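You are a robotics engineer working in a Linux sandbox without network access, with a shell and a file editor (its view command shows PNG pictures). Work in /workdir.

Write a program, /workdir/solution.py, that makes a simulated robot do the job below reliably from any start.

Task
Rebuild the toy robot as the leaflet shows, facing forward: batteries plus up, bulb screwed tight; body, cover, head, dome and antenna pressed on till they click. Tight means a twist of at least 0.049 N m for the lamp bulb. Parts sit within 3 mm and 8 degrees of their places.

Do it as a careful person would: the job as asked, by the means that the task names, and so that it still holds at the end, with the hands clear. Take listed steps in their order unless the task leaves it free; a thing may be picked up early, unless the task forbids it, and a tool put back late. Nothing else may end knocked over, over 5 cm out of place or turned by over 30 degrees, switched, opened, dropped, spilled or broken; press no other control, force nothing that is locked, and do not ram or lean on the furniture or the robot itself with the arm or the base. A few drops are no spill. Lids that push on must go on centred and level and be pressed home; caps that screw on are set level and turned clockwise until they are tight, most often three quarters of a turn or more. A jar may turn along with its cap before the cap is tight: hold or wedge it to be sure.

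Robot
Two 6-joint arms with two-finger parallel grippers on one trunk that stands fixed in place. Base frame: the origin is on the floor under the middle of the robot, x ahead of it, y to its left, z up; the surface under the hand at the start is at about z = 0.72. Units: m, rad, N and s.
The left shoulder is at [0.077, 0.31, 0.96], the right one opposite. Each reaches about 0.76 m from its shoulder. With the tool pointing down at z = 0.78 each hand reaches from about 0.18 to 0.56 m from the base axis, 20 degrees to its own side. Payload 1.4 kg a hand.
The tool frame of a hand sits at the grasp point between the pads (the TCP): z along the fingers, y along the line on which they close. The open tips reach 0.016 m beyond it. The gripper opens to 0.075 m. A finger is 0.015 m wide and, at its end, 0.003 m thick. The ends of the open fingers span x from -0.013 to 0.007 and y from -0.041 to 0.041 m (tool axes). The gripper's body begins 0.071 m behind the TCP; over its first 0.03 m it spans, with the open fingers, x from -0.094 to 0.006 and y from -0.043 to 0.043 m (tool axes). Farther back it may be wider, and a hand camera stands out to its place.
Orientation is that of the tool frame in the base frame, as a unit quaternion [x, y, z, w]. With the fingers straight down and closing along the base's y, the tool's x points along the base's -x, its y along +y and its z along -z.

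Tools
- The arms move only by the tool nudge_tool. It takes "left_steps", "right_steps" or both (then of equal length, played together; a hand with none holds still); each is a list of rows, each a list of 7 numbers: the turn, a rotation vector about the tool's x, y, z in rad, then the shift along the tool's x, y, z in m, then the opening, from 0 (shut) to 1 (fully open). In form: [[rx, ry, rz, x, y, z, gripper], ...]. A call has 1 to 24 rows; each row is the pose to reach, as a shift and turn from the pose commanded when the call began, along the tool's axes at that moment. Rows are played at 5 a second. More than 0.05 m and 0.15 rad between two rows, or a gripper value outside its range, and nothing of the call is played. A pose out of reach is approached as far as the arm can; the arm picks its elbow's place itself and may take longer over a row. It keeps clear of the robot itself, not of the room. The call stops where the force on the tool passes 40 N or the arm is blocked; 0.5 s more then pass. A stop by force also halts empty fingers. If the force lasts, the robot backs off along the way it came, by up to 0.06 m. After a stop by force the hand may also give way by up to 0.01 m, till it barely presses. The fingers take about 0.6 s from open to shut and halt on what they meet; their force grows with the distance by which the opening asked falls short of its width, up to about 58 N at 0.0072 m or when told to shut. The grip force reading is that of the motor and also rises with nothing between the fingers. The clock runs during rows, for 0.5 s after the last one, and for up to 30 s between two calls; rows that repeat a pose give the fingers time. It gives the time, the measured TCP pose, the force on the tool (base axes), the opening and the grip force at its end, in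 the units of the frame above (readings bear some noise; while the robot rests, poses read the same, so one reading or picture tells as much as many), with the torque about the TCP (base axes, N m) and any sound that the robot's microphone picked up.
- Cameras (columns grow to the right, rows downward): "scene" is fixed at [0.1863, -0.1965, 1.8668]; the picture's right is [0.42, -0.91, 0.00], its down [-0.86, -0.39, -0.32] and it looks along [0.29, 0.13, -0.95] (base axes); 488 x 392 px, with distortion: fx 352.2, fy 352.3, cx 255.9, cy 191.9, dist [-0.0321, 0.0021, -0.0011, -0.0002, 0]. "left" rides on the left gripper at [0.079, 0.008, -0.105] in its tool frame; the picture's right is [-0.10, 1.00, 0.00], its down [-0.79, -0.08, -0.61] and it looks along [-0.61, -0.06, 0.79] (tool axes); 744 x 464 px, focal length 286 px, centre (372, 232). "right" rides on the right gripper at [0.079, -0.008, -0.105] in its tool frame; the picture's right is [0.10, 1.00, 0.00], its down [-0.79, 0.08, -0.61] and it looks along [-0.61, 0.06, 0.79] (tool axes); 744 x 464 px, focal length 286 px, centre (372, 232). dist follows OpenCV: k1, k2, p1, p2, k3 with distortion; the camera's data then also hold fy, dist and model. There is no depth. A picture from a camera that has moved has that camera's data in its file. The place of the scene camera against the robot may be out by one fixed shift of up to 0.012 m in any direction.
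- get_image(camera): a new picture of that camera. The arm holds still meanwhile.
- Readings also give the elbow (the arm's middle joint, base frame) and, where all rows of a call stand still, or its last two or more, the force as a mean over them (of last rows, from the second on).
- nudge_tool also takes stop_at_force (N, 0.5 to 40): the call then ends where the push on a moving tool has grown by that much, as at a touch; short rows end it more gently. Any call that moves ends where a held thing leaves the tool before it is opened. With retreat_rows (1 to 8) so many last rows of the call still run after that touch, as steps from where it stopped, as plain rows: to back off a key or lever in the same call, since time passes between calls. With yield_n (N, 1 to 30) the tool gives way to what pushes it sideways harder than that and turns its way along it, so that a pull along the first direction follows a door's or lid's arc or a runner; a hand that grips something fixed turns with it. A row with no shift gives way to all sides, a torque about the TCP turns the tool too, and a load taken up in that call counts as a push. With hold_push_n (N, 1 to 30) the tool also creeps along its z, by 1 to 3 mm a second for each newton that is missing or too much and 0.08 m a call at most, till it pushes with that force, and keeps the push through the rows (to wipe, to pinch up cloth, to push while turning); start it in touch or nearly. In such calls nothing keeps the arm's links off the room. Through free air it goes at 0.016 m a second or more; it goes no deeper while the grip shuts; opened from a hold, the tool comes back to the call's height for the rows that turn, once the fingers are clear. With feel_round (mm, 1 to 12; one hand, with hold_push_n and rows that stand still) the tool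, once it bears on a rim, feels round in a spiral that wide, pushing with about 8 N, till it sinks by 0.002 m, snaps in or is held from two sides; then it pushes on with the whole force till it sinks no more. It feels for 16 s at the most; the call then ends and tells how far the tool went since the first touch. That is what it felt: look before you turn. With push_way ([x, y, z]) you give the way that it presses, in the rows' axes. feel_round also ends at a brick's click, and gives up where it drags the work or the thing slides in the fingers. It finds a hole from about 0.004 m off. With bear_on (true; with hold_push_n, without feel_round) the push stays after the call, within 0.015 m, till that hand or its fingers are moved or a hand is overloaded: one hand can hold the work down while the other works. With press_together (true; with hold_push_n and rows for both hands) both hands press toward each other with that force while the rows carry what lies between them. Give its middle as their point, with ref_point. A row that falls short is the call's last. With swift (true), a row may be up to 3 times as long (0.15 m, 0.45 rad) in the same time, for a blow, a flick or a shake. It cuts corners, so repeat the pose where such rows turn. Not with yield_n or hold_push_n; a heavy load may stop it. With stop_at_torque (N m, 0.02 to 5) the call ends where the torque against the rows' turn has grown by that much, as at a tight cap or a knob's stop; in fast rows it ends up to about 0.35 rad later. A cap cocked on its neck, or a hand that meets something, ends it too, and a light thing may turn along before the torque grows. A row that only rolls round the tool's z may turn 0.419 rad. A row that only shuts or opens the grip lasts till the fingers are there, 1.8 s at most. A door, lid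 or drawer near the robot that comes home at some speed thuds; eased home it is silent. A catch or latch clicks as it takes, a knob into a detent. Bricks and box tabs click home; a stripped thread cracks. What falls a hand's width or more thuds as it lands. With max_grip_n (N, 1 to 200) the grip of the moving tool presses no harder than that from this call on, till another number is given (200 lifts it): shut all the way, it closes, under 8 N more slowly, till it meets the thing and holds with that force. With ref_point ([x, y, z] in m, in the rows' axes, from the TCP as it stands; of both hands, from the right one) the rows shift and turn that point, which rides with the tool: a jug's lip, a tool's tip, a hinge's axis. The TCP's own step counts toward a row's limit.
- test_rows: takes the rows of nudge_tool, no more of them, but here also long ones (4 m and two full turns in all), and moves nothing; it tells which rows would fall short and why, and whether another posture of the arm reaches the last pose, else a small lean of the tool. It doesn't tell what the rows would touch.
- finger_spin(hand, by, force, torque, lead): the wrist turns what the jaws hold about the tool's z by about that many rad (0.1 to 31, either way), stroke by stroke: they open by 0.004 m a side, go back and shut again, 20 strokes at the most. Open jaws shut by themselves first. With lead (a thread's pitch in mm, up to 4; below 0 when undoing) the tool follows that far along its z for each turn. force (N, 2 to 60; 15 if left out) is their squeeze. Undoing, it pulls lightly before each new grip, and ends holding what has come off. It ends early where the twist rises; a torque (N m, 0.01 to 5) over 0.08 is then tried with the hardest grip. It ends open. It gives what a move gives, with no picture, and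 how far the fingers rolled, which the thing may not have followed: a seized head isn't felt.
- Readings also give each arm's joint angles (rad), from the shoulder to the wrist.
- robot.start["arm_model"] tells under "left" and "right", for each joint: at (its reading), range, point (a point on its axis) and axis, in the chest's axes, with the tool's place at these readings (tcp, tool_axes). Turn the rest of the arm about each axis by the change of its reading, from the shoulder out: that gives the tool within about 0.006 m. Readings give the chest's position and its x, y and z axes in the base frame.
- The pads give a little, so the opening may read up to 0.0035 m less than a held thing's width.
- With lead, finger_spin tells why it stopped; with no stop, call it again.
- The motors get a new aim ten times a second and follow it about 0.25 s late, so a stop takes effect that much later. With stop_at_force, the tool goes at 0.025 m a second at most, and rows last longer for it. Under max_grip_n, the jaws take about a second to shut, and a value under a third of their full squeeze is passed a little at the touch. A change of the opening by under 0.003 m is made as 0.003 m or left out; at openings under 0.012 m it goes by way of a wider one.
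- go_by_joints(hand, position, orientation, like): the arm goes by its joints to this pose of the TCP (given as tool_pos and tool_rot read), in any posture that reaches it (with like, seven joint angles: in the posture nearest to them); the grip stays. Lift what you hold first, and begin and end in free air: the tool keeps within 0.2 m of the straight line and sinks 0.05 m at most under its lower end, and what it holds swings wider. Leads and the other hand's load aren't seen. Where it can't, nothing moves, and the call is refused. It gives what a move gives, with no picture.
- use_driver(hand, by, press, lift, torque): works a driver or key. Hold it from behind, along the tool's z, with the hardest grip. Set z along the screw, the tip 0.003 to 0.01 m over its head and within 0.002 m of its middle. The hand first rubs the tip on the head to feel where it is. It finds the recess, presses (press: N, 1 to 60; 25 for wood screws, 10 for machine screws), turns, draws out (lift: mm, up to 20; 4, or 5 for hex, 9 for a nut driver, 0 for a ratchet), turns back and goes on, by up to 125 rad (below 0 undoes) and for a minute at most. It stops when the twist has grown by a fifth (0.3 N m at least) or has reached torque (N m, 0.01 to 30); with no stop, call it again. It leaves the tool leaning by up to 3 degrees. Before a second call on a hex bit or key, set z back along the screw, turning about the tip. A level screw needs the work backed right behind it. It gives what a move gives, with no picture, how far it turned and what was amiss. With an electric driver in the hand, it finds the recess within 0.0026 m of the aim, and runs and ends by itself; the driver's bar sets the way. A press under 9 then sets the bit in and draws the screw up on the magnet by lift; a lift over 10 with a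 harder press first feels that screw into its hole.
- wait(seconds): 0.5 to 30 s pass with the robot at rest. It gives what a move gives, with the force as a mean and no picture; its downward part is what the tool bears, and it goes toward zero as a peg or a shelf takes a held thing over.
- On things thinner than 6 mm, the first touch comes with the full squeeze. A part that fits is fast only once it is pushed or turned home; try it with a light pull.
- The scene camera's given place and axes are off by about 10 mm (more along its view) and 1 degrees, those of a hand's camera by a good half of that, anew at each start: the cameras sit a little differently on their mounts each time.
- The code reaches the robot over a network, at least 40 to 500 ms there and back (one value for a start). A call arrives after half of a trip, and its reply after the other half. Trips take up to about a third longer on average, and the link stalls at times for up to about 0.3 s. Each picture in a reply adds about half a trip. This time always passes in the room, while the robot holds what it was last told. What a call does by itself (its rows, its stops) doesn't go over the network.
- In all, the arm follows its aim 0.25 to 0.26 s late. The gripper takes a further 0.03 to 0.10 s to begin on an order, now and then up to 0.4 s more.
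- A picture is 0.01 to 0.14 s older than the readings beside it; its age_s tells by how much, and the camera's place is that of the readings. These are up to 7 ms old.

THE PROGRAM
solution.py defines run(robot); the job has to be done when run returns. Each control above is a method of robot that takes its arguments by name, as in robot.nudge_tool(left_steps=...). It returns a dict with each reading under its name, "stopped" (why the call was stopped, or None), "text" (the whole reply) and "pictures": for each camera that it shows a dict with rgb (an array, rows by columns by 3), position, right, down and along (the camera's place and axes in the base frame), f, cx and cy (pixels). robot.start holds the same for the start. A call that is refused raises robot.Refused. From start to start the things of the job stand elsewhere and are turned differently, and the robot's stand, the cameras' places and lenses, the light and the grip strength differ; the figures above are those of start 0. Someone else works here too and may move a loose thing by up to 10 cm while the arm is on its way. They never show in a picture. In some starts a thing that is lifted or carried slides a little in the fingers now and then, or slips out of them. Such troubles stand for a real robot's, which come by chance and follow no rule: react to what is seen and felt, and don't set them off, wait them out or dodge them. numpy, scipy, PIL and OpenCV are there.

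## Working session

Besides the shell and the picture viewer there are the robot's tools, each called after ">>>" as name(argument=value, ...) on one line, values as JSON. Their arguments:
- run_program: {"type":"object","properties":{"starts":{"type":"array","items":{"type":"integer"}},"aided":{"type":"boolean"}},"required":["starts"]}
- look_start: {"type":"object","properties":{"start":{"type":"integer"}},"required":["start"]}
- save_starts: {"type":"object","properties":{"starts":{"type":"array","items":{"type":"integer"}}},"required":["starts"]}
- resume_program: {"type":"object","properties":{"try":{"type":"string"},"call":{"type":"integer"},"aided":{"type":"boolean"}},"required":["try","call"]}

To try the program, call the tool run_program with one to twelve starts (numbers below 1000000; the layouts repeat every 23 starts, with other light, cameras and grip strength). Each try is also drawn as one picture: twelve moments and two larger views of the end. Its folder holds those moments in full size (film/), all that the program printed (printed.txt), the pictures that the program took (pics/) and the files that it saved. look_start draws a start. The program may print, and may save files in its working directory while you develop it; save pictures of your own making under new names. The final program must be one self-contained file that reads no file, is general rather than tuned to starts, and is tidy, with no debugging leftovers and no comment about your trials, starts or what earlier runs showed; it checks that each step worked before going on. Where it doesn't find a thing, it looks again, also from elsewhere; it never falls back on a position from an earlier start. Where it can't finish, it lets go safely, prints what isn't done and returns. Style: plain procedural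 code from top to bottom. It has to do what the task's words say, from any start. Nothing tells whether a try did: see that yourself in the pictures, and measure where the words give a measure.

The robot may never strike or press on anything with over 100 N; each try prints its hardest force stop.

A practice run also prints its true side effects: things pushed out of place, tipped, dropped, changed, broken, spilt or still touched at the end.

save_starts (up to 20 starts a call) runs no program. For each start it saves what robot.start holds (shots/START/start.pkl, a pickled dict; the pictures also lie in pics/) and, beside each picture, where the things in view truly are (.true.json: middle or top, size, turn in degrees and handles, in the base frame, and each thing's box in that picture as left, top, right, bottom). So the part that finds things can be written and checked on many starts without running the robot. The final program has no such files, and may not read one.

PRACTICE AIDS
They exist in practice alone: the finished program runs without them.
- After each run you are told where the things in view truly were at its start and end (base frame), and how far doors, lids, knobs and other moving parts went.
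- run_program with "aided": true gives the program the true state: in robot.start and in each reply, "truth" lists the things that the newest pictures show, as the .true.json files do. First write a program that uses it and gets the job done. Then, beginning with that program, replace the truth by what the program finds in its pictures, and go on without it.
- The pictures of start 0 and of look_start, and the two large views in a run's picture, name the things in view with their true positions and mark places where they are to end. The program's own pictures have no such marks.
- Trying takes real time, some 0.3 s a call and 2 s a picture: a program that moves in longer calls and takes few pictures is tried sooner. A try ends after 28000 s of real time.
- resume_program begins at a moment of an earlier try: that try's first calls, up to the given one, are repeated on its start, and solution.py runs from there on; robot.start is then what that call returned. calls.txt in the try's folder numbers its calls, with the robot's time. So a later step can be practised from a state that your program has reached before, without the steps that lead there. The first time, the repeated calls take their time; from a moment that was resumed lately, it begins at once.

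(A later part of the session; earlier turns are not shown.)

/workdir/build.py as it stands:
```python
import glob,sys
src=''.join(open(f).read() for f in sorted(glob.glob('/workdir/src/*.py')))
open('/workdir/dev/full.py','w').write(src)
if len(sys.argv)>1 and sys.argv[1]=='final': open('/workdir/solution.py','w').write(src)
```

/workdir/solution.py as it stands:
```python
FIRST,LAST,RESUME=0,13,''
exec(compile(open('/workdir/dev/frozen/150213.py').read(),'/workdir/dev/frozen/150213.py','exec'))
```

```bash
cd /workdir; cat src/h_plan.py src/i_skills.py src/j_run.py
```

```text
# ---------------------------------------------------------------- Choosing grips, and stops on the table to change them

Z = 2
WORK = shift([0.32, -0.04, TABLE]) @ turn(2, -135 * DEG)  # where both hands reach the whole toy
STEPS = [  # the leaflet: a kind of part, what it goes on, its place there (mm) and its turn (degrees)
    ('base', 'room', (0, 0, 0), 0), ('leg', 'base', (20, 0, 30), 0), ('leg', 'base', (-20, 0, 30), 0), ('body', 'base', (0, 0, 80), 0),
    ('battery', 'body', (18, 4.3, 20), 0), ('battery', 'body', (-18, 4.3, 20), 0), ('panel', 'body', (0, -21, 9), 0),
    ('cover', 'body', (0, 0, 70), 0), ('arm', 'cover', (51, 0, -44), 0), ('arm', 'cover', (-51, 0, -44), 180),
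    ('head', 'cover', (0, 0, 20), 0), ('bulb', 'head', (0, 0, 32), 0), ('dome', 'head', (0, 0, 40), 0), ('antenna', 'dome', (0, 0, 31), 0)]
ENTRY = dict(base=0, leg=64, body=14, battery=50, panel=61, cover=5, arm=12, head=10, bulb=8, dome=3, antenna=8)  # mm over the seat: first touch
LET_GO = dict(leg=(0, 12, 24, 36), battery=(12, 20, 28), panel=(12, 20, 28))  # mm over the seat, for parts that slide home by themselves
CLICKS = ('body', 'cover', 'head', 'dome', 'antenna')
GRIPS = dict(  # the axis along which the jaws close, the width, a cost, and points for the pads' middle (mm)
    base=[(X, 48, 0, [(0, 0, 76)]), (X, 8, 0.7, [(20, 0, 76), (-20, 0, 76)]), (Y, 8, 1.5, [(20, 0, 76), (-20, 0, 76)])],
    leg=[(X, 26, 0, [(0, 0, 25), (0, 0, 37)]), (Y, 30, 0, [(0, 0, 25), (0, 0, 37)]), (Z, 50, 0.5, [(0, 0, 25)])],
    body=[(Y, 52.3, 0, [(x, 0, z) for x in (-30, 30) for z in (35, 52)]), (Z, 70, 0.5, [(0, 8, 35)])],
    battery=[(X, 14.2, 0, [(0, 0, 38)]), (X, 14.2, 0.2, [(0, 0, 26)])],
    panel=[(Y, 4, 0, [(0, 0, 52)]), (X, 50, 0.6, [(0, 0, 50), (0, 0, 32)])],
    cover=[(Y, 52, 0, [(0, 0, 12)]), (X, 12, 0.6, [(0, 0, 25)]), (Y, 12, 0.6, [(0, 0, 25)]), (Y, 24, 2, [(-51, 0, 12), (51, 0, 12)])],
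    arm=[(Y, 18, 0, [(8, 0, 70), (20, 0, 70)]), (X, 40, 0.4, [(10, 0, 70)]), (Y, 14.8, 0.6, [(21, 0, 50)])],
    head=[(Y, 44, 0, [(0, 0, 22)]), (X, 56, 0.5, [(0, 0, 21.3)])],
    bulb=[(X, 14.6, 0, [(0, 0, 18)]), (Z, 29, 1, [(0, 0, 14.5)])],
    dome=[(X, 40, 0, [(0, 0, 14)]), (X, 14, 0.3, [(0, 0, 35)])],
    antenna=[(X, 10.6, 0, [(0, 0, 13.5)]), (X, 3.4, 1, [(0, 0, 28)]), (Z, 48, 2, [(0, 0, 24)])])
PADS = [(-1, 2, 0), (-1, 9, 0.2), (-1, 11.5, 0.5), (3, 12, 0.8), (-4.5, 12, 0.8)]  # where that point lies on the pads (x, z), and a cost
SLIM = ('leg', 'battery', 'panel', 'cover', 'arm', 'bulb', 'antenna')  # kinds that may be held at the very tips
RESTS = dict(  # the ways in which a kind may be put down
    base=[UP], leg=[UP, (X, 90), (Y, 90)], body=[UP, (Y, 90), (Y, -90), (X, 90)], battery=[UP], panel=[], cover=[UP], arm=[(X, 90), (X, -90)],
    head=[UP, (X, 90), (X, -90), (X, 180)], bulb=[(X, 90)], dome=[UP, (X, 90)], antenna=[(X, 90)])
SPOTS = [(0.33, 0.13), (0.33, -0.21), (0.31, 0.27), (0.31, -0.33), (0.41, 0.24), (0.40, -0.27), (0.36, 0.42), (0.33, -0.44), (0.41, 0.08)]
LIFT, PICK = 0.03, 2.5


def seat_of(step):
    """A step's place in the frame of what it goes on."""
    kind, _, place, angle = step
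    return WORK if kind == 'base' else shift(np.multiply(place, MM)) @ turn(2, angle * DEG)


def hover_of(kind):
    """Where a part waits, in the frame of its seat."""
    return shift([0.008 * (kind == 'arm'), 0, ENTRY[kind] * MM + dict(dome=0.03, base=0.02).get(kind, 0.012)])


def symmetries(kind):
    """The turns that leave a thing the same."""
    if kind == 'leg':
        return np.array([rise(0.025) @ turn(0, a) @ turn(2, b) @ rise(-0.025) for a in (0, np.pi) for b in (0, np.pi)])
    return turn(2, np.arange(0, 360, 15 if kind in ROUND else 360) * DEG)


def opening_for(width):
    return min(width + 7 * MM, 75 * MM)


@functools.cache
def grips_of(kind):
    """The poses of the tool on a thing, in its frame, and their widths and costs."""
    grips = []
    for axis, width, cost, points in GRIPS[kind]:
        closing = [turn(2, -np.pi / 2), np.eye(4), turn(0, np.pi / 2)][axis]
        for point, flip, (x, z, more) in itertools.product(points, (0, np.pi), PADS[:5 if kind in SLIM else 2]):
            tools = shift(np.multiply(point, MM)) @ closing @ turn(1, np.arange(48) * 7.5 * DEG) @ turn(2, flip) @ shift([-x * MM, 0, -z * MM])
            gaps = [gap_to(model_of(kind), np.eye(4), placed(tools @ rise(-back), gripper_balls(round(opening))))
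                    for back, opening in zip((0, 0.012, 0.025, 0.04), [width + 3] + [opening_for(width * MM) / MM] * 3)]
            grips += [(T, width * MM, cost + more) for T in tools[np.min(gaps, 0) > 0.3 * MM]]
    return [np.array(column) for column in zip(*grips)]


def costs_at(name, places, grips, widths, moves):
    """For each place (a set of equal poses of the thing), hand and grip: the cost of holding it there, and the best of the poses.

    The hand must be free to draw back, and to make the given moves in the room's frame.
    """
    cost = np.full(places.shape[:2] + (2, len(grips)), np.inf, np.float32)
    backs = back_of(kind_of(name), grips)
    for k, poses in enumerate(places):
        tools = poses[:, None] @ grips
        lean = np.arccos(np.clip(-tools[..., 2, 2], -1, 1))
        low = (tools[..., 2, :] @ np.array([[0.088, 0, -0.116, 1], [-0.084, 0, -0.06, 1]]).T - [0.025, 0.009]).min(-1) < TABLE
        index = np.argwhere(~low & (lean < 96 * DEG))
        tools, lean = tools[tuple(index.T)], lean[tuple(index.T)]
        for h, hand in enumerate(SIDE):
            some = np.flatnonzero(leeway(backward(hand, tools)) > -0.02)
            stages = np.stack([tools[some], tools[some] @ rise(-backs[index[some, 1]])] + [move @ tools[some] for move in moves], 1)
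            q = joints_for(hand, stages)
            room = leeway(q).min(1)
            shunned = sum((travel_of(q[:, 0], failed) < 0.07 for other, failed in now['failed'] if other == hand), np.zeros(len(q)))
            for width in np.unique(widths[index[some[room > 0.05], 1]]):
                few = np.flatnonzero((room > 0.05) & (widths[index[some, 1]] == width))
                balls = gripper_balls(round(opening_for(width) / MM))
                gap = gap_to_room(np.concatenate([placed(stages[few, 0], balls), arm_balls(hand, q[few, 0])], 1), [name])
                few, gap = few[gap > 1 * MM], gap[gap > 1 * MM]
                if len(few):
                    gap = np.minimum(gap, gap_to_room(placed(stages[few, 1:], balls[::2]), [name]).min(1) - 1 * MM)
                    pose_index, grip_index = index[some[few]].T
                    cost[k, pose_index, h, grip_index] = np.where(gap > 1 * MM, 0, np.inf) + 0.6 * (lean[some[few]] / (45 * DEG)) ** 2 \
                        + 1.5 * ramp(gap, 7 * MM, 1 * MM) ** 2 + ramp(room[few], 0.25, 0.05) ** 2 + shunned[few] ** 2
    return cost.min(1), cost.argmin(1)


def rests_for(name, most):
    """Sets of equal poses in which a thing could be put down on the free part of the table."""
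    kind, places = kind_of(name), []
    reach = np.hypot(*np.ptp(shape(name)['corners'], axis=0)[[0, 2]]) / 2
    spots = [(x, y) for x, y in SPOTS if gap_to_room(np.array([[x + a, y + b, TABLE + 0.021, 0] for a in (-reach, 0, reach) for b in (-reach, 0, reach)]),
             [name]) > 0.02 and np.hypot(x - WORK[0, 3], y - WORK[1, 3]) > 0.1 + reach]
    for (x, y), way in itertools.product(spots[:most], RESTS[kind]):
        equal = symmetries(kind) if way == UP or kind not in ROUND else np.array([np.eye(4)] * 23 + [turn(2, np.pi)])
        places += [shift([x, y, TABLE]) @ heading @ lying(kind, way) @ equal for heading in headings(kind, way, 22.5)]
    return np.array(places)


def plan(name, step):
    """The next move toward a step's seat (with no step: out of the way), or None if there is none.

    It gives the cost, the hand, the grip and its width, and the pose in which to leave the thing: either on the table or over its seat.
    """
    kind, holder = kind_of(name), frames[name]['on']
    grips, widths, extra = grips_of(kind)
    extra = np.tile(extra, (2, 1))
    if holder in SIDE:
        grips, widths = np.r_[grips, [inv(frames[name]['pose'])]], np.r_[widths, frames[name]['width']]
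        extra = np.c_[extra, [np.inf, np.inf]]
        start, turned = np.full(extra.shape, np.inf), np.zeros(extra.shape, int)
        start[list(SIDE).index(holder), -1] = 0
    else:
        start, turned = (a[0] for a in costs_at(name, (where(name) @ symmetries(kind))[None], grips, widths, [rise(LIFT)]))
        start = start + extra
    if start.min() == np.inf:
        return None
    value, targets = np.full(start.shape, np.inf), np.zeros(start.shape + (4, 4))
    if step:
        seat, heights = where(step[1]) @ seat_of(step), np.multiply(LET_GO.get(kind, [0]), MM)
        for height in heights:
            places = seat @ rise(height) @ symmetries(kind)
            cost, best = (a[0] for a in costs_at(name, places[None], grips, widths, [seat @ hover_of(kind) @ rise(-height) @ inv(seat)]))
            cost = cost + 20 * height + 1.2 * (kind in CLICKS) * ((places[best] @ grips)[..., 2, 2] > -np.cos(32 * DEG))
            targets[cost < value], value = places[best][cost < value], np.minimum(cost, value)
    direct = value
    places = rests_for(name, 5) if (start + value).min() > PICK + 2 else []
    if len(places):
        cost, best = costs_at(name, places, grips, widths, [rise(LIFT)])
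        onward = np.zeros(len(places))
        for _ in range(3 if step else 0):
            onward = PICK + (cost + extra + value).min((1, 2))
            value = np.minimum(value, (cost + onward[:, None, None]).min(0))
        via = cost + onward[:, None, None]
        value, stop = np.minimum(direct, via.min(0)), via.argmin(0)
        targets[value < direct] = places[stop, np.take_along_axis(best, stop[None], 0)[0]][value < direct]
    h, g = np.unravel_index(np.argmin(start + value), start.shape)
    if start[h, g] + value[h, g] < np.inf:
        return dict(cost=start[h, g] + value[h, g], hand=list(SIDE)[h], grip=grips[g], width=widths[g], turn=symmetries(kind)[turned[h, g]],
                    target=targets[h, g], last=value[h, g] == direct[h, g])


# ---------------------------------------------------------------- Picking up, putting down and putting in

SQUEEZE = dict(base=45, body=40, cover=40, head=40, bulb=15, dome=20, antenna=25)  # N; 25 for the rest
TIPS = np.array([-1, 0, 12]) * MM


def nearer_hand(point):
    return 'left' if point[1] > 0.0 else 'right'


def doubt_of(name, frame='room'):
    """How far (m) a thing's outer points may be from where they are thought to be."""
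    A = adjoint(shift(-shape(name)['middle'])) @ relative(frame, name)[1]
    variance = np.diag(A @ now['P'] @ A.T)
    return np.sqrt(variance[3:].sum() + variance[:2 if kind_of(name) in ROUND else 3].sum() * shape(name)['radius'] ** 2)


def landmarks(name):
    return apply(where(name), shape(name)['middle'] + 1.1 * (thing_balls(name)[:60:4, :3] - shape(name)['middle']))


def inspect(name):
    """Looks at a loose thing from close by, and from a second side if that leaves a doubt. Tells whether it was there."""
    hand, across = nearer_hand(middle_of(name)), None
    for _ in range(3):
        aim_camera(hand, landmarks(name), 0.125 + shape(name)['radius'], 40, across)
        look(hand)
        if trust_in(name) < FOUND:
            return False
        if not frames[name].get('rivals') and doubt_of(name, hand) < 2.5 * MM and trust_in(name) > 0.7:
            break
        across = (middle_of(name) - where(hand + ' camera')[:3, 3]) * [1, 1, 0]
    return True


def widest_opening(name, tool, width):
    """As wide an opening as there is room for round a thing."""
    for opening in np.minimum(width + np.array([18, 12]) * MM, 75 * MM):
        balls = placed(np.array([tool, tool @ rise(-0.015)]), gripper_balls(round(opening / MM)))
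        balls[..., 2] = np.maximum(balls[..., 2], TABLE + 0.006 + balls[..., 3])
        if gap_to_room(balls, [name]).min() > 2.5 * MM:
            return opening
    return opening_for(width)


def watch(hand, name):
    """Looks at a thing that the hand is about to grip, and at its neighbours. It must be where it was."""
    before = where(name)
    near = [other for other in known() if other != name and np.linalg.norm(middle_of(other) - middle_of(name)) < 0.13]
    if look(hand, [name] + near)[name] and frames[name]['misses']:
        raise RuntimeError(f'the {kind_of(name)} is not where it was')
    moved = np.linalg.norm(apply(before, shape(name)['corners']) - apply(where(name), shape(name)['corners']), axis=1).max()
    if moved > 0.012:
        raise RuntimeError(f'the {kind_of(name)} has moved')


def surround(name, hand, grip, width):
    """Gets the open jaws round a thing."""
    opening = widest_opening(name, where(name) @ grip, width)
    now['trying'] = hand, joints_for(hand, where(name) @ grip)
    go(hand, joints_for(hand, where(name) @ grip @ rise(-back_of(kind_of(name), grip))), opening)
    watch(hand, name)
    slack, before = (opening - width) / 2 / MM, grip @ rise(-depth_of(kind_of(name), grip) - 0.004)
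    bring(hand, where(name) @ before, TIPS, 3, 0.45 * slack, 2)
    if slack < 5:
        watch(hand, name)
        bring(hand, where(name) @ before, TIPS, 2.5, 1.2, 3)
    glide(hand, where(name) @ grip, 0.004)
    if np.linalg.norm(miss_of(hand, where(name) @ grip, TIPS)[3:]) > 0.007:
        raise RuntimeError(f'the fingers did not get round the {kind_of(name)}')
    bring(hand, where(name) @ grip, TIPS, 4, [2, 2, 1.2 if kind_of(name) in SLIM else 2.5], 2)


def take_hold(name, hand, grip, width):
    """Shuts the jaws on a thing."""
    surround(name, hand, grip, width)
    opening = arms[hand]['opening']
    set_jaws(hand, 0, max_grip_n=SQUEEZE.get(kind_of(name), 25))
    if not -4.5 * MM < arms[hand]['width'] - width < 2.5 * MM:
        set_jaws(hand, opening)
        disturb(name, 15, 6)
        raise RuntimeError(f'the jaws did not shut squarely on the {kind_of(name)}')
    disturb(name, 3, 1.5)
    move_onto(hand, name)
    frames[name].update(width=arms[hand]['width'], resting=False, rivals=None)
    assume(hand, name, inv(grip), apply(grip, TIPS), [1, 1e3, 1.5], [1e3, 0.3, 1e3])


def check_hold(name):
    """Measures afresh how a thing sits in the jaws, for it may have slid."""
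    hand = frames[name]['on']
    if arms[hand]['width'] < frames[name]['width'] - 3 * MM:
        raise RuntimeError(f'the {kind_of(name)} has slipped from the jaws')
    A = adjoint(inv(frames[name]['pose']) @ shift(TIPS))
    loosen(name, A @ spread([0.2, 1.5, 0.3], [0.7, 0.05, 0.7]) @ A.T)
    return look(hand, [name])[name]


def pick(name, move):
    relabel(name, move['turn'])
    hand = move['hand']
    take_hold(name, hand, move['grip'], move['width'])
    glide(hand, rise(LIFT) @ where(hand), 0.005)
    check_hold(name)


def let_go(name, parent='room'):
    """Opens the jaws and draws the hand back."""
    hand = frames[name]['on']
    move_onto(parent, name)
    relax(hand)
    set_jaws(hand, min(widest_opening(name, where(hand), frames[name]['width'] + 1 * MM), frames[name]['width'] + 13 * MM))
    disturb(name, 3, 1.5)
    draw_back(hand, back_of(kind_of(name), inv(where(name)) @ where(hand)))


def draw_back(hand, back=0.035):
    """Takes the hand back along its fingers, or as near to that as it can go."""
    tool = where(hand)
    for T in (tool @ rise(-back), rise(0.4 * back) @ tool @ rise(-0.6 * back), rise(back) @ tool):
        if leeway(joints_for(hand, T)) > 0:
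            return glide(hand, T, 0.006)


def put_down(name, target):
    hand = frames[name]['on']
    now['trying'] = hand, joints_for(hand, target @ inv(frames[name]['pose']))
    go(hand, joints_for(hand, rise(0.022) @ target @ inv(frames[name]['pose'])))
    check_hold(name)
    glide(hand, rise(-0.002) @ target @ inv(frames[name]['pose']), 0.004)
    let_go(name)
    look(hand)


def foot_of(kind):
    """The point of a part that meets its seat first."""
    return np.array([0, 0, 0.064 - ENTRY['arm'] * MM if kind == 'arm' else 0])


def off_seat(name, step):
    """The turn (rad) and the shift of its foot (m) by which a part is off its seat, in the seat's axes."""
    T, foot = inv(seat_of(step)) @ relative(step[1], name)[0], foot_of(step[0])
    return np.r_[untwist(T)[:3], apply(T, foot) - foot]


def look_at_toy(name, step):
    """Both cameras look at a part and at what it goes on."""
    for hand in SIDE:
        look(hand, [other for other in known() if 'step' in frames[other] and kind_of(other) in ('base', 'body', 'cover', 'head', step[1])] + [name])


def line_up(name, step, height, aside=(0, 0)):
    """Brings a part just over its seat, where a dip of the shoulder will lead it in."""
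    hand, kind = frames[name]['on'], step[0]
    point = apply(frames[name]['pose'], foot_of(kind))
    slant = point_rates(hand, point)[3:, 1]
    over = slant / slant[2] * height + [*aside, ENTRY[kind] * MM]
    fine = 0.7 if kind in ('leg', 'body', 'head') or height > 3 * MM else 0.25
    bring(hand, shift(over) @ where(step[1]) @ seat_of(step) @ inv(frames[name]['pose']), point,
          [1.3, 1.3, 6 if kind in ROUND else 0.6 if kind in ('panel', 'cover') else 1.2], [fine, fine, 1.2])


def lead_in(name, step):
    """Gets a part's foot into its seat, trying round about if it lands on the rim."""
    hand, entry = frames[name]['on'], ENTRY[step[0]] * MM
    depth = min(entry, 5 * MM)
    line_up(name, step, 4 * MM)
    look_at_toy(name, step)
    for aside in np.array([(0, 0), (0, 0), (1, 0), (-1, 0), (0, 1), (0, -1), (1, 1), (-1, -1), (1, -1), (-1, 1)]) * 0.5 * MM:
        line_up(name, step, 2.2 * MM, aside)
        point = apply(frames[name]['pose'], foot_of(step[0]))
        dip(hand, point, off_seat(name, step)[5] - entry + depth + 1 * MM)
        look_at_toy(name, step)
        if off_seat(name, step)[5] < entry - 0.4 * depth:
            return
        dip(hand, point, -2.2 * MM)
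    raise RuntimeError(f'the {step[0]} does not go in')


def press_home(hand, point):
    """Presses harder and harder till there is a click."""
    clicks = now['clicks']
    for force in (6, 10, 14, 18, 22, 26, 30):
        if now['clicks'] == clicks:
            press(hand, point, force)
    relax(hand)


def put_in(name, step, target):
    hand, kind, seat = frames[name]['on'], step[0], where(step[1]) @ seat_of(step)
    height = apply(inv(seat) @ target, shape(name)['middle'])[2] - shape(name)['middle'][2]
    relabel(name, inv(target) @ seat @ rise(height))
    tools = np.array([seat @ hover_of(kind), seat @ rise(height)]) @ inv(frames[name]['pose'])
    now['trying'] = hand, joints_for(hand, tools[1])
    go(hand, joints_for(hand, tools[0]))
    check_hold(name)
    mouth = apply(seat, foot_of(kind)) + [0, 0, ENTRY[kind] * MM]
    ring = mouth + [(x, y, z) for x, y in ((0.012, 0), (-0.012, 0), (0, 0.012), (0, -0.012)) for z in (0.002, 0.014)]
    beside = list(joints_for(hand, np.array([*tools, tools[1] @ rise(-back_of(kind, inv(frames[name]['pose'])))])))
    if arms[OTHER[hand]]['opening'] > 0.01:
        set_jaws(OTHER[hand], 0.004)
    aim_camera(OTHER[hand], ring, 0.14, 60, (mouth - where(hand + ' camera')[:3, 3]) * [1, 1, 0], beside)
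    look_at_toy(name, step)
    now['clicks'] = 0
    lead_in(name, step)
    glide(hand, where(step[1]) @ seat_of(step) @ rise(height - 1 * MM) @ inv(frames[name]['pose']), 0.003)
    if kind in CLICKS and not now['clicks'] and where(hand)[2, 2] < -np.cos(32 * DEG):
        press_home(hand, apply(frames[name]['pose'], foot_of(kind)))
    look_at_toy(name, step)
    let_go(name, step[1])
    frames[name]['step'] = step
    if height > 1 * MM:
        frames[name]['pose'] = seat_of(step)
        disturb(name, 1, [0.5, 0.5, 3])
    look_at_toy(name, step)


def easiest(name, grips, width, moves, extra=0):
    """The hand and the grip, of those given, that suit a thing best where it stands."""
    cost = costs_at(name, where(name)[None, None], grips, np.full(len(grips), width), moves)[0][0] + extra
    if cost.min() == np.inf:
        raise RuntimeError(f'no hand can get at the {kind_of(name)}')
    h, g = np.unravel_index(cost.argmin(), cost.shape)
    return list(SIDE)[h], grips[g]


def press_on_top(name, step):
    """Presses a part home with the tips of the shut fingers."""
    tips, leans = np.array([-0.6, 0, 15]) * MM, np.array([0, 7, -7, 14, -14, 22, -22]) * DEG
    grips = rise(shape(name)['corners'][:, 2].max() if step[0] not in ('body', 'head') else dict(body=0.07, head=0.04)[step[0]]) \
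        @ turn(2, np.arange(0, 360, 15) * DEG)[:, None] @ turn(1, np.pi + leans) @ shift(-tips)
    hand, grip = easiest(name, grips.reshape(-1, 4, 4), -7 * MM, [rise(0.015)], np.tile(5 * np.abs(leans), 24))
    go(hand, joints_for(hand, rise(0.015) @ where(name) @ grip), 0)
    watch(hand, name)
    bring(hand, rise(0.004) @ where(name) @ grip, tips, 3, [0.8, 0.8, 1.5])
    dip(hand, tips, 7 * MM)
    press_home(hand, tips)
    glide(hand, rise(0.025) @ where(hand), 0.005)
    disturb(name, 1, [0.5, 0.5, 2])
    look_at_toy(name, step)


def screw_tight(name, step):
    """Turns the bulb clockwise till the twist rises."""
    rolls = [where(name) @ turn(2, angle) @ inv(where(name)) for angle in (-0.7, 0.7)]
    hand, grip = easiest(name, rise(0.0295) @ turn(2, np.arange(0, 360, 15) * DEG) @ DOWN, 14.6 * MM, rolls)
    surround(name, hand, grip, 14.6 * MM)
    for _ in range(3):
        take_in(now['robot'].finger_spin(hand=hand, by=12, force=12, torque=0.07, lead=1.0))
        arms[hand]['opening'] = arms[hand]['width']
        ease(hand)
        disturb(name, 1, [0.5, 0.5, 2])
        look_at_toy(name, step)
        if 'twist' in now['reply']['text']:
            break
    draw_back(hand)


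# ---------------------------------------------------------------- The job

def survey():
    for hand, swings in (('left', [0, -24]), ('right', [-15, 12])):
        for q in lookouts(hand, swings):
            go(hand, q, 75 * MM)
            look(hand)
        go(hand, home(hand))


def loose(kind):
    return [name for name in known() if kind_of(name) == kind and 'step' not in frames[name]]


def locate(kind):
    """A loose part of a kind that has just been seen from close by."""
    for _ in range(3):
        for name in sorted(loose(kind), key=lambda name: (-('stop' in frames[name]), middle_of(name)[0])):
            if frames[name]['on'] in SIDE or inspect(name):
                return name
        survey()
    raise RuntimeError(f'no {kind} is to be seen')


def recover():
    """After a mishap: forgets what has left the jaws, and backs empty hands off."""
    for hand in SIDE:
        for name in riding(hand):
            if arms[hand]['width'] < frames[name]['width'] - 3 * MM:
                move_onto('room', name)
                frames[name].update(trust=0, misses=1)
        if gap_at(hand, arms[hand]['q']) < 0.008:
            if riding(hand):
                glide(hand, rise(LIFT) @ where(hand), 0.005)
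            else:
                draw_back(hand)


def do_step(step):
    kind, now['failed'] = step[0], []
    for _ in range(6):
        try:
            name = locate(kind)
            if frames[name]['on'] not in SIDE:
                move = plan(name, step)
                if move is None:
                    raise RuntimeError(f'the {kind} cannot be gripped as it lies')
                pick(name, move)
            move = plan(name, step) or plan(name, None)
            if move is None:
                raise RuntimeError(f'the {kind} cannot be put anywhere')
            if kind == 'base' or not move['last']:
                put_down(name, move['target'])
                frames[name]['stop'] = True
            else:
                put_in(name, step, move['target'])
            if move['last']:
                frames[name]['step'] = step
                if kind in CLICKS and not now['clicks']:
                    press_on_top(name, step)
                if kind == 'bulb':
                    screw_tight(name, step)
                return True
        except (RuntimeError, now['robot'].Refused) as trouble:
            print(f'Trying again: {trouble}.')
            now['failed'] += [now.pop('trying')] if 'trying' in now else []
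            recover()
    return False


def run(robot):
    begin(robot)
    for hand in SIDE:
        calibrate_camera(hand)
    survey()
    for step in STEPS:
        if not do_step(step):
            break
```

```bash
cd /workdir; cat dev/harness.py dev/mk.sh dev/lg.sh dev/ed.py dev/tune.py dev/specs.py
```

```text
"""dev harness: logging, checkpoints, overlays.  exec'd after full.py and tools.py.  FIRST/LAST step, RESUME=(folder, step) set before."""
import traceback,builtins,resource
LOG=open('log.txt','w',buffering=1);REC=[];CALLS=[0];TRUTH={};LASTPIC={};DEPTH=[0]
def log(*a): builtins.print(f"[{CALLS[0]} {now['reply'].get('t',0):.0f}s]"+' '*DEPTH[0],*a,file=LOG)
def print(*a): log('PRINT',*a)
def fm(v): return '['+' '.join('%.1f'%x for x in np.r_[np.array(v[:3])/DEG,np.array(v[3:])/MM])+']'
def lean(T): return np.degrees(np.arccos(np.clip(-T[2,2],-1,1)))
class Proxy:
    def __init__(s,robot): s.robot=robot;s.Refused=robot.Refused;s.start=robot.start
    def __getattr__(s,n):
        def f(**k):
            before={h:(arms[h]['aim'].copy(),arms[h]['q'].copy(),arms[h]['bias'].copy()) for h in arms}
            try: r=getattr(s.robot,n)(**k)
            except s.Refused as e: log('REFUSED',n,e);raise
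            CALLS[0]+=1
            if n=='get_image':
                LASTPIC[k['camera']]=r['pictures'][k['camera']]['rgb']
                TRUTH['now']=truth_list(r.get('truth'))
            REC.append((CALLS[0],n,k,{a:b for a,b in r.items() if a not in('pictures','text')},before,WHO[-1]))
            keys=('t:','left_','right_','chest','left joints','right joints')
            extra=[l for l in r['text'].split('\n') if l.strip() and not l.startswith(keys)]
            if extra and n!='get_image': log('TEXT',n,' / '.join(extra)[:400])
            return r
        return f
WHO=['']
def wrap(fname,after=None,before=None):
    f=globals()[fname]
    def g(*a,**k):
        if before: log(fname,before(*a,**k))
        WHO.append(fname);DEPTH[0]+=bool(before)
        try: r=f(*a,**k)
        finally: WHO.pop();DEPTH[0]-=bool(before)
        if after: log(fname+':',after(r,*a,**k))
        return r
    globals()[fname]=g
def vs_truth(n):
    c=[t for t in TRUTH.get('now',[]) if t[0]==kind_of(n)]
    if not c or n not in frames: return ''
    t=min(c,key=lambda t:np.linalg.norm(t[1]-middle_of(n)));y,tl=yaw_tilt(where(n))
    return f"est {np.round(middle_of(n)*1e3).astype(int).tolist()} y{y:.0f} t{tl:.0f} true {np.round(t[1]*1e3).astype(int).tolist()} y{t[2]:.0f} t{t[3]:.0f}"
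_take_view=take_view;LASTVIEW={}
def take_view(h):
    v=_take_view(h);LASTVIEW[h]=dict(f=v['f'],centre=v['centre'],size=v['size']);return v
SNAP={}
def snap(r,h,names=None):
    SNAP[CALLS[0]]=(h,LASTVIEW[h],{n:where(n) for n in known()+['left','right','left camera','right camera']},{x:arms[x]['width'] for x in SIDE},r)
    return f"{h[0]} "+' '.join(f'{n}={v:.2f}' for n,v in r.items() if v)
wrap('look',snap)
wrap('adopt',lambda r,v,h,n,f:f"{n} q{quality(f):.2f} rivals {len(frames[n]['rivals'])} {vs_truth(n)}")
wrap('inspect',lambda r,n:f"{n} {r} doubt {doubt_of(n)*1e3:.1f} rivals {len(frames[n].get('rivals') or [])} {vs_truth(n)}",lambda n:n)
wrap('plan',lambda r,n,*a:r and f"{n} cost {r['cost']:.1f} {r['hand']} w{r['width']*1e3:.0f} lean {lean(where(n)@r['turn']@r['grip']):.0f}>{lean(r['target']@r['grip']):.0f} last {r['last']} to {np.round(r['target'][:3,3],3)} pad {np.round(r['grip'][:3,3]*1e3)}")
wrap('take_hold',lambda r,n,h,g,w:f"width {arms[h]['width']*1e3:.1f}/{w*1e3:.1f} force {now['reply'][h+'_finger_force']} off {fm(untwist(frames[n]['pose']@g))}",lambda n,*a:n)
_check_hold=check_hold
def check_hold(n):
    T=frames[n]['pose'];r=_check_hold(n);log('check_hold',n,'%.2f'%r,'moved',fm(untwist(shift(-TIPS)@frames[n]['pose']@inv(T)@shift(TIPS))),'w%.1f'%(arms[frames[n]['on']]['width']*1e3),vs_truth(n));return r
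wrap('glide',lambda r,h,T,*a,**k:fm(miss_of(h,T,TIPS))+f" F{now['reply'][h+'_ft_force']}")
_bring=bring
def bring(h,T,p,*a):
    m=miss_of(h,T,p);n=CALLS[0];WHO.append('bring');DEPTH[0]+=1
    try: _bring(h,T,p,*a)
    finally: WHO.pop();DEPTH[0]-=1
    if CALLS[0]>n: log('bring',CALLS[0]-n,fm(m),'>',fm(miss_of(h,T,p)))
wrap('inch')
wrap('go');wrap('aim_camera',lambda r,h,p,*a,**k:f"{h} dist {np.linalg.norm(where(h+' camera')[:3,3]-p.mean(0)):.3f} tilt {np.degrees(np.arccos(unit(where(h+' camera')[:3,3]-p.mean(0))[2])):.0f}")
wrap('look_at_toy',lambda r,n,s:f"off {fm(off_seat(n,s))} doubt {doubt_of(n,s[1])*1e3:.2f}")
wrap('dip',lambda r,h,p,d:f"{d*1e3:.1f} z {apply(where(h),p)[2]*1e3:.1f} F{now['reply'][h+'_ft_force']}")
wrap('press',lambda r,h,p,f:f"{f} at {np.round(apply(where(h),p)*1e3,1)} lean {lean(where(h)):.1f} F{now['reply'][h+'_ft_force']}")
for _n in ('put_down','put_in','let_go'): wrap(_n,lambda r,n,*a:vs_truth(n),lambda n,*a:n)
for _n in ('survey','recover','lead_in','press_on_top','screw_tight'): wrap(_n,None,lambda *a:'')
def save(tag):
    pickle.dump((CALLS[0],{k:v for k,v in now.items() if k not in('robot','reply')},arms,frames,errors),open(f'state_{tag}.pkl','wb'))
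def restore(robot,path):
    CALLS[0],n,a,f,e=pickle.load(open(path,'rb'));now.clear();now.update(n,robot=robot,reply=robot.start);arms.update(a);frames.clear();frames.update(f);errors.update(e)
class Enough(Exception): pass
_do_step=do_step;SUMMARY=[]
def do_step(step,*a):
    i=STEPS.index(step)
    if i<FIRST: return True
    if i>LAST: raise Enough
    save(i);log('======== STEP',i,step);c=CALLS[0];t=now['reply']['t'] if 't' in now['reply'] else 0
    r=_do_step(step,*a);SUMMARY.append(f"{step[0][:3]}{'' if r else '!'}{CALLS[0]-c}");save(i+1)
    return r
_run=run
def run(robot):
    global begin,calibrate_camera,survey
    try:
        if RESUME:
            keep=survey
            def once(): globals()['survey']=keep
            begin=lambda r:restore(r,RESUME.replace('*',os.getcwd().split('start')[-1]));calibrate_camera=lambda h:None;survey=once
        _run(Proxy(robot))
    except Enough: pass
    except Exception: log(traceback.format_exc());builtins.print(traceback.format_exc()[-300:])
    finally:
        pickle.dump((REC,SNAP),open('rec.pkl','wb'))
        builtins.print(*SUMMARY,'cpu%.0f'%time.process_time(),'mem%d'%(resource.getrusage(0).ru_maxrss/1e3))
# usage: mk.sh FIRST LAST [state file]   -> dev solution.py (frozen copy of the code)
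cd /workdir; python build.py; n=$(date +%H%M%S); mkdir -p dev/frozen; cat dev/full.py dev/tools.py dev/harness.py $EXTRA > dev/frozen/$n.py
echo "FIRST,LAST,RESUME=$1,$2,'$3'
exec(compile(open('/workdir/dev/frozen/$n.py').read(),'/workdir/dev/frozen/$n.py','exec'))" > solution.py
python -m py_compile dev/frozen/$n.py
# usage: lg.sh RUN FROMSTEP TOSTEP [extra grep -v patterns]
d=$(ls -d /workdir/runs/*$1 | tail -1)
sed -n "/STEP $2 /,/STEP $(($3+1)) /p" $d/log.txt | grep -v -e ' look:' -e 'glide:' -e 'aim_camera' -e 'every row is in' -e 'lead_in $' -e ' inspect [a-z]' -e 'take_hold [a-z]' -e 'put_in[ :]' -e 'let_go [a-z]' -e 'put_down[ :]' ${4:+-e "$4"} ${5:+-e "$5"} | sed -e 's/ [0-9]*s\] */] /' -e 's/look_at_toy: //' | cut -c1-${W:-150}
import re
def sub(f,a,b,c=1):
    f='/workdir/src/'+[x for x in __import__('os').listdir('/workdir/src') if x.startswith(f)][0]
    s=open(f).read(); assert s.count(a)>=1,(f,a); assert c==0 or s.count(a)==1,('many',f,a); open(f,'w').write(s.replace(a,b))
def redef(f,name,text):
    f='/workdir/src/'+[x for x in __import__('os').listdir('/workdir/src') if x.startswith(f)][0]
    s=open(f).read(); m=re.search(r'^def '+name+r'\(.*?(?=\n\n\n|\Z)',s,re.S|re.M); assert m,name
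    t=text.strip('\n')
    open(f,'w').write((s[:m.start()]+t+s[m.end():] if t else s[:m.start()]+s[m.end():].lstrip('\n')).rstrip('\n')+'\n')
"""usage: tune.py kind [rounds]: refines a model's dimensions on recorded pictures"""
exec(open('/workdir/dev/full.py').read());exec(open('/workdir/dev/tools.py').read())
import glob,re
exec(open('/workdir/dev/specs.py').read())
kind=sys.argv[1];spec=SPECS[kind]
P={k:float(v) for k,v in re.findall(r'\{(\w+)=([-\d.]+)\}',spec)};text=re.sub(r'\{(\w+)=[-\d.]+\}',r'{\1}',spec)
def make(P): return build(eval(text.format(**{k:f'({v})' for k,v in P.items()})))
C=[]
for d in sorted(glob.glob(os.environ.get('RUNS','/workdir/runs/016_*'))):
    REC,SNAP=pickle.load(open(d+'/rec.pkl','rb'));calls=[r[0] for r in REC if r[1]=='get_image'];files=sorted(glob.glob(d+'/pics/*.png'),key=lambda f:int(os.path.basename(f).split('_')[0]))[-len(calls):]
    for c,(h,view,W,widths,r) in SNAP.items():
        for n,s in r.items():
            if kind_of(n)==kind and s>0.55:
                T=inv(W[h+' camera'])@W[n];dist=np.linalg.norm(apply(T,shape(n)['middle']))
                if dist<0.16+shape(n)['radius']*1.5: C.append((files[calls.index(c)],h,view,W,widths,n,T,s))
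# far-apart viewpoints
E=np.array([inv(c[6])[:3,3] for c in C]);pick=[int(np.argmax([c[7] for c in C]))]
while len(pick)<min(int(os.environ.get('N',30)),len(C)): pick.append(int(np.argmax(cdist(E,E[pick]).min(1)*np.array([c[7] for c in C])**3)))
D=[]
for f,h,view,W,widths,n,T,s in [C[i] for i in pick]:
    rgb=np.ascontiguousarray(cv2.imread(f)[:,:,::-1]);g=wood_balance(rgb)
    v=make_view(dict(rgb=rgb,f=view['f'],cx=view['centre'][0]+.5,cy=view['centre'][1]+.5),np.ones(3) if g is None else g)
    frames.clear()
    for m,U in W.items():
        if m not in SIDE: frames[m]=dict(on='room',pose=U,misses=0,trust=1)
    for x in SIDE: arms[x]=dict(width=widths[x])
    where=lambda n:W[n]
    D.append([v,T,screens_for(W[h+' camera'],n,middle_of(n),shape(n)['radius'])])
A=adjoint(shift(model_of(kind)['middle']));prior=A@spread(1.5,1.5)@A.T
def score(P,keep=False,widths=(0.8,)):
    m=make(P);tot=[]
    for d in D:
        f=fit(d[0],m,d[1],prior,d[2],None,widths);tot.append(f['edges'])
        if keep: d[1]=f['pose']
    return np.mean(tot)
m0=model_of(kind);print(kind,len(C),len(D),'old %.3f'%np.mean([fit(d[0],m0,d[1],prior,d[2])['edges'] for d in D]),'new %.3f'%score(P,True,(2.5,1.4,0.8)))
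P0=dict(P)
for step in (0.6,0.3,0.25)[:int(sys.argv[2]) if len(sys.argv)>2 else 3]:
    for k in P:
        s0=score(P,True)
        for _ in range(3):
            a,b=(score(P|{k:P[k]+s*step}) for s in BOTH)
            if max(a,b)>s0+1e-4: P[k]+=step*(1 if b>a else -1);s0=max(a,b)
            else:
                P[k]+=step*np.clip(0.5*(a-b)/(a-2*s0+b-2e-3),-.5,.5);break
print('%.3f'%score(P),' '.join(f'{k}={P[k]:.2f}'+('*' if abs(P[k]-P0[k])>0.3 else '') for k in P))
SPECS=dict(
body="""[block((-{hx=39},{hx}),({ys=-18.3},{yb=26}),(0,70),'red'),block((-{hx},{hx}),({yf=-26.3},{ys}),(0,{zs=22.5}),'red'),
 mark(1,1,(0,{yb},42),(30,20),'any')|dict(faint=True),mark(1,-1,(0,{yf}-0.5,{zy=11}),({wy=72.6},{hy=9}),'yellow')]
 +[p for s in BOTH for p in [block((s*{xs=25.7},s*{hx}),({yf},{ys}),({zs},70),'red'),block((s*{xl=21},s*{xs}),({yf},{yl=-23.5}),({zs},70),'red'),
 block((s*{r0=30},s*{r1=35.5}),(-{ry=18},{ry}),(70,75),'grey',bevel=({bw=1.2},{bh=2})),mark(2,1,(s*{cx=18},{cy=4.4},70),({cs=15.3},{cs}),'any'),mark(2,-1,(s*20,0,0),(8.5,8.5),'any')]]""",
panel="""[block((-{hx=25},{hx}),(-2,2),(0,61),'cream',bevel=({bw=0.8},-{bh=2})),mark(1,-1,(0,-2,{zb=20}),({wb=35.4},{hb=5.4}),'any')]
 +[mark(1,-1,(s*{xd=9.2},-2,{zd=35.8}),{rd=7},'grey') for s in BOTH]+[mark(1,-1,(x*{xp=4.5},-2,{zp=11}),{rp=3},'any') for x in (-3,-1,1,3)]""",
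arm="""[block((-10,30),(-{hy=9},{hy}),({zb=64},76),'grey',{rr=3.5}),rod({r=7.4},{z0=18},{zb},'grey',at=({x=21},0,0)),block(({h0=16},{h1=26}),(-13,13),(0,{hh=16}),'red',{hr=2}),
 block(({px=0}-{pw=4},{px}+{pw}),(-{pw},{pw}),({pz=48},{zb}),'grey',bevel=({bw=1.2},-{bh=2}))]
 +[rod({r}+0.3,z,z+{sh=2.7},'stripe',at=({x},0,0),hollow=True) for z in ({s0=29},{s0}+{sd=7.3},{s0}+2*{sd})]""",
cover="""[block((-{hx=39},{hx}),(-{hy=26},{hy}),(0,{H=20}),'teal'),block((-{p=6},{p}),(-{p},{p}),({H},30),'steel',bevel=({bw=1.5},{bh=2}))]
 +[mark(1,-1,(x*{dx=14},-{hy}-0.6,{dz=7.9}),{dr=3.7},'yellow') for x in (-1,0,1)]
 +[p for s in BOTH for p in [block((s*{hx},s*63),(-{wy=12},{wy}),({wz=4},{H}),'teal'),mark(2,1,(s*{cx=51},0,{H}),({cs=8.4},{cs}),'any')]]""",
base="""[block((-{hx=40},{hx}),(-{hy=49.5},{hy}),({z0=6},{z1=30}),'teal',{r=3})]+[p for s in BOTH for p in [block((s*{t0=40},s*{t1=59.5}),(-{ty=58},{ty}),(0,{tz=26.7}),'dark',{tr=7}),
 block((s*16,s*24),(-4,4),({z1},94),'steel',bevel=({bw=2.2},{bh=3.6})),mark(1,-1,(s*{lx=24},-{ly=50.5},{lz=17.7}),{lr=6.2},'yellow')]+[mark(0,s,(s*60,y*{wy=13.35},{wz=14}),{wr=8},'steel') for y in (-3,-1,1,3)]]""",
head="""[block((-{hx=25},{hx}),(-22,22),(0,{H=40}),'grey'),rod({ro=16.4},{H},43,'red',hollow=True),mark(2,1,(0,0,43),{ri=12.6},'grey'),mark(2,1,(0,0,{H}),({cs=8.6},{cs}),'any'),
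 mark(2,-1,(0,0,0),(12.5,12.5),'any'),mark(1,-1,(0,-22,{mz=10.5}),({mw=23.6},{mh=8.4}),'any')]
 +[p for s in BOTH for p in [rod({er=6.7},s*{hx},s*28,'red',at=(0,0,{ez=21.3}),axis=0),mark(1,-1,(s*{yx=9.8},-22,{yz=26.7}),{yr=6.6},'yellow')]]""",
bulb="""[rod({r0=4},0,{z0=8},'any'),lathe([({r1=5.5},{z0}),({r=7.3},{z1=12}),({r},{z2=24}),({r2=4},29)],'orange')]""",
dome="""[lathe([({r=20},0),({r},{z1=24}),({r1=14},{z2=30})],'glass',smooth=True),rod({rc=7},{z2},39,'red')]+[mark(2,-1,(0,0,0),r,'glass') for r in ({ri=17},{r}-0.1)]""",
antenna="""[rod({r0=2},0,{z0=8},'steel'),rod({r1=5.3},{z0},{z1=19},'steel'),rod({r2=1.7},{z1},37,'steel'),lathe(list(zip({rb=6}*np.sin(np.linspace(0.2,np.pi-0.2,9)),42-{rb}*np.cos(np.linspace(0.2,np.pi-0.2,9)))),'red')]""",
battery="""[rod({r=7.1},0,{z=34},'green'),rod({r},{z},{z1=48},'steel'),rod({rn=2.7},{z1},49,'steel')]""",
)
```

```bash
cd /workdir; export OMP_NUM_THREADS=1 OPENBLAS_NUM_THREADS=1; sed -i "s/return build(eval(text.format(\*\*{k:f'({v})' for k,v in P.items()})))/return build(eval('('+text.format(**{k:f'({v})' for k,v in P.items()})+')'))/" dev/tune.py; python build.py; (for k in body panel; do python dev/tune.py $k; done > tmp/tune1.txt 2>&1 &) ; for k in arm cover head; do timeout 550 python dev/tune.py $k; done; cat tmp/tune1.txt
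```

```text
arm 99 30 old 0.746 new 0.761
0.805 hy=9.01 zb=64.16 rr=3.38 r=7.53 z0=19.16* x=21.28 h0=16.19 h1=25.95 hh=17.56* hr=0.58* px=-1.07* pw=4.08 pz=48.19 bw=0.99 bh=1.32* sh=2.75 s0=29.08 sd=7.24
cover 117 30 old 0.797 new 0.797
0.823 hx=38.85 hy=26.23 H=19.95 p=5.96 bw=1.41 bh=2.47* dx=14.14 dz=8.47* dr=3.71 wy=11.97 wz=2.87* cx=51.13 cs=8.33
head 67 30 old 0.798 new 0.798
0.847 hx=25.12 H=39.98 ro=16.17 ri=12.58 cs=8.63 mz=11.13* mw=24.62* mh=7.86* er=6.64 ez=21.74* yx=9.34* yz=26.54 yr=6.44
body 315 30 old 0.840 new 0.847
0.868 hx=38.94 ys=-17.98* yb=26.19 yf=-26.55 zs=22.38 zy=10.78 wy=72.34 hy=8.52* xs=25.39* xl=21.10 yl=-23.19* r0=30.14 r1=35.59 ry=18.54* bw=1.21 bh=2.00 cx=18.05 cy=5.36* cs=15.30
panel 54 30 old 0.786 new 0.785
0.794 hx=24.18* bw=1.22* bh=1.65* zb=19.77 wb=34.60* hb=5.60 xd=8.87* zd=36.20* rd=7.04 xp=5.34* zp=11.49* rp=0.03*
```

```bash
cd /workdir; W=220 bash dev/lg.sh 016_start10 11 13 | grep -v bring | head -120
```

```text
[649] ======== STEP 11 ('bulb', 'head', (0, 0, 32), 0)
[653] inspect: bulb True doubt 2.3 rivals 0 est [473, -305, 742] y-1 t1 true [488, -305, 742] y-90 t0
[653] plan: bulb cost 1.2 right w15 lean 1>0 last True to [ 0.32 -0.04  0.92] pad [-0.  1. 30.]
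[662] take_hold: width 14.3/14.6 force 11.8 off [-0.0 0.0 -0.0 -2.2 0.0 -1.2]
[664] check_hold bulb 0.77 moved [-0.1 -1.8 -0.0 -0.5 0.1 0.1] w14.3 est [471, -305, 771] y105 t1 true [485, -305, 771] y-90 t0
[664] plan: bulb cost 1.0 right w14 lean 1>2 last True to [ 0.32 -0.04  0.92] pad [-0.  3. 28.]
[668] check_hold bulb 0.64 moved [-0.0 0.2 -0.0 -0.1 0.0 0.0] w14.3 est [324, -40, 955] y-134 t0 true [338, -40, 956] y46 t1
[672] off [1.5 0.5 0.4 -0.6 1.1 18.7] doubt 0.45
[676] off [-0.2 -0.9 0.1 0.0 -1.9 11.6] doubt 3.12
[682] dip: 9.1 z 925.3 F[-3.3, -2.6, -0.7]
[684] off [0.6 -1.8 0.2 0.1 -0.0 3.6] doubt 0.64
[687] off [0.8 0.2 0.1 0.5 0.2 3.3] doubt 0.54
[690] let_go: est [323, -40, 940] y-134 t1 true [337, -40, 941] y47 t0
[692] off [-0.0 -0.0 1.9 0.4 -0.0 3.7] doubt 0.63
[692] screw_tight 
[702] TEXT finger_spin fingers rolled: 0.75 / strokes: 3 / stopped: the grip shut on nothing
[705] off [-0.4 -0.1 3.5 0.3 -0.1 3.1] doubt 1.30
[706] TEXT finger_spin fingers rolled: 0.035 / strokes: 2 / stopped: the grip shut on nothing
[709] off [-0.2 -0.0 5.1 0.1 0.1 3.2] doubt 1.02
[710] TEXT finger_spin fingers rolled: 0.0 / strokes: 0 / stopped: the jaws are shut, and hold nothing
[713] off [-0.1 -0.1 3.0 0.1 -0.0 3.4] doubt 1.10
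[714] ======== STEP 12 ('dome', 'head', (0, 0, 40), 0)
[718] inspect: dome True doubt 2.1 rivals 0 est [375, -209, 739] y15 t180 true [388, -210, 739] y42 t180
[718] plan: dome cost 6.5 right w40 lean 45>45 last False to [0.32 0.12 0.74] pad [-0.  6.  7.]
[726] take_hold: width 38.5/40.0 force 16.0 off [-0.0 0.6 -0.1 0.3 0.0 1.0]
[728] check_hold dome 0.79 moved [0.1 0.9 -0.3 0.2 0.0 -0.4] w38.5 est [373, -210, 770] y1 t179 true [387, -210, 770] y43 t180
[728] plan: dome cost 5.8 right w38 lean 44>46 last False to [0.32 0.12 0.74] pad [-0.  6.  7.]
[730] PRINT Trying again: the right arm has no clear way.
[730] recover 
[730] plan: dome cost 5.8 right w38 lean 44>46 last False to [0.32 0.25 0.74] pad [-0.  6.  7.]
[731] TEXT test_rows right hand would fall short: row 15 (row 15: joint 6 at its end (1 is at the shoulder); short by 0.023 m and 3.264 rad; another posture of the arm reaches the last pose)
[734] check_hold dome 0.72 moved [-0.3 -1.3 -0.3 -0.2 0.1 -0.0] w38.5 est [310, 270, 765] y-157 t89 true [322, 268, 764] y-158 t89
[738] let_go: est [311, 271, 741] y-158 t90 true [322, 268, 764] y-158 t89
[745] inspect: dome True doubt 1.8 rivals 0 est [303, 263, 740] y-152 t89 true [315, 263, 739] y-152 t90
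[745] plan: dome cost 2.6 left w40 lean 37>50 last True to [ 0.33 -0.04  0.93] pad [-0.  8. 19.]
[747] TEXT test_rows left hand would fall short: row 15, 16, 17, 18, 19, 20 (row 15: joint 6 at its end (1 is at the shoulder); short by 0.009 m and 3.194 rad; another posture of the arm reaches the last pose)
[755] take_hold: width 38.5/40.0 force 16.7 off [-0.1 0.2 0.0 2.2 -0.0 0.8]
[757] check_hold dome 0.81 moved [0.3 0.4 0.3 0.1 -0.1 -1.0] w38.5 est [300, 263, 770] y-152 t90 true [312, 261, 769] y-152 t90
[757] plan: dome cost 1.9 left w38 lean 37>50 last True to [ 0.33 -0.04  0.93] pad [ 0.  6. 20.]
[761] check_hold dome 0.70 moved [0.0 0.6 -0.3 0.1 0.0 0.1] w38.5 est [330, -45, 981] y-134 t4 true [345, -47, 981] y-42 t3
[766] off [-1.1 0.5 0.2 1.0 5.6 32.0] doubt 0.41
[774] off [-0.2 0.0 0.3 0.8 0.1 8.1] doubt 0.32
[780] dip: 4.4 z 931.7 F[-1.3, 1.8, 1.3]
[782] off [-0.9 -0.0 2.1 -0.1 0.2 1.8] doubt 0.41
[783] dip: -2.2 z 933.2 F[-0.1, -0.5, 0.5]
[789] dip: 6.5 z 931.9 F[-2.0, 0.8, 1.5]
[791] off [-0.9 -0.2 2.3 0.0 0.3 1.8] doubt 0.33
[792] dip: -2.2 z 932.4 F[-0.9, 0.6, -1.0]
[798] dip: 4.8 z 931.9 F[-1.6, 2.1, 2.3]
[800] off [-0.8 0.3 1.8 -0.1 0.4 1.7] doubt 0.29
[803] off [0.1 -0.0 0.3 0.3 0.7 1.4] doubt 0.27
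[806] let_go: est [327, -41, 951] y-133 t2 true [340, -42, 952] y-43 t2
[808] off [0.7 -0.7 -1.0 0.8 -0.1 1.5] doubt 0.41
[808] press_on_top 
[817] dip: 7.0 z 971.9 F[-1.4, -1.3, 1.1]
[818] press: 6 at [325.6 -42.  971.1] lean 6.7 F[-0.6, -0.9, 5.8]
[819] press: 10 at [324.9 -43.  969.4] lean 6.4 F[-1.7, -0.5, 9.0]
[820] press: 14 at [324.8 -44.4 968. ] lean 6.3 F[-0.1, 0.4, 12.9]
[821] TEXT nudge_tool heard: snap
[821] press: 18 at [324.1 -44.2 966.5] lean 6.2 F[-3.0, 0.0, 16.6]
[822] press: 22 at [322.7 -44.6 964.7] lean 6.3 F[0.1, 1.3, 21.2]
[823] press: 26 at [322.2 -44.  961.6] lean 6.3 F[0.3, 0.6, 24.2]
[824] press: 30 at [321.9 -43.9 959.6] lean 6.3 F[0.1, -0.2, 28.5]
[828] off [2.7 -0.8 -0.3 1.2 0.8 -2.9] doubt 1.36
[828] ======== STEP 13 ('antenna', 'dome', (0, 0, 31), 0)
[831] inspect: antenna True doubt 2.6 rivals 0 est [442, -433, 726] y-5 t91 true [456, -433, 726] y87 t90
[831] plan: antenna cost 5.3 right w11 lean 31>59 last True to [ 0.33 -0.04  0.96] pad [-0. 13. 16.]
[839] take_hold: width 10.9/10.6 force 23.7 off [-0.0 0.3 0.1 0.3 -0.0 1.3]
[841] check_hold antenna 0.75 moved [-0.4 0.9 1.3 0.1 0.2 -1.1] w10.9 est [441, -432, 756] y-6 t92 true [455, -432, 755] y-178 t90
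[841] plan: antenna cost 3.3 right w11 lean 31>60 last True to [ 0.33 -0.04  0.96] pad [-0. 13. 16.]
[842] TEXT test_rows right hand would fall short: row 19, 20 (row 19: joint 6 at its end (1 is at the shoulder); short by 0.015 m and 3.159 rad; another posture of the arm reaches the last pose)
[845] check_hold antenna 0.72 moved [0.1 -1.2 -0.3 0.1 0.0 -0.0] w10.9 est [327, -40, 1001] y-134 t0 true [341, -39, 1001] y-87 t1
[850] off [-0.8 1.2 -0.4 -2.6 0.3 15.8] doubt 0.63
[854] off [-0.1 -0.1 -0.4 0.2 -0.2 12.2] doubt 0.48
[857] dip: 8.7 z 966.3 F[-3.0, -0.7, 1.4]
[859] off [-0.8 -0.9 -0.2 -0.5 -0.7 5.6] doubt 0.41
[862] off [-0.3 0.6 0.2 -0.8 -1.0 5.8] doubt 0.37
[865] let_go: est [325, -39, 991] y-134 t1 true [339, -40, 991] y-86 t1
[867] off [0.3 2.4 -0.0 -1.5 -0.4 1.8] doubt 0.56
[867] press_on_top 
[880] dip: 7.0 z 1011.4 F[-4.5, -3.2, -3.2]
[881] press: 6 at [ 324.2  -38.  1010.7] lean 15.4 F[-0.2, 0.2, 4.2]
[882] press: 10 at [ 322.4  -39.  1009.2] lean 14.8 F[-1.6, -1.9, 6.8]
[883] press: 14 at [ 320.8  -40.1 1008.3] lean 14.4 F[-0.1, -0.8, 13.3]
[884] press: 18 at [ 320.2  -40.7 1007.1] lean 14.2 F[1.4, 1.6, 19.9]
[885] press: 22 at [ 319.3  -41.1 1006.2] lean 13.9 F[-0.7, -1.1, 20.4]
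[886] press: 26 at [ 318.1  -41.3 1002.6] lean 13.2 F[-1.4, -0.5, 22.9]
[887] press: 30 at [ 317.7  -41.3 1000. ] lean 13.0 F[-4.1, -2.5, 24.8]
[891] off [0.4 1.3 -0.6 -0.9 -0.0 1.0] doubt 0.98
```

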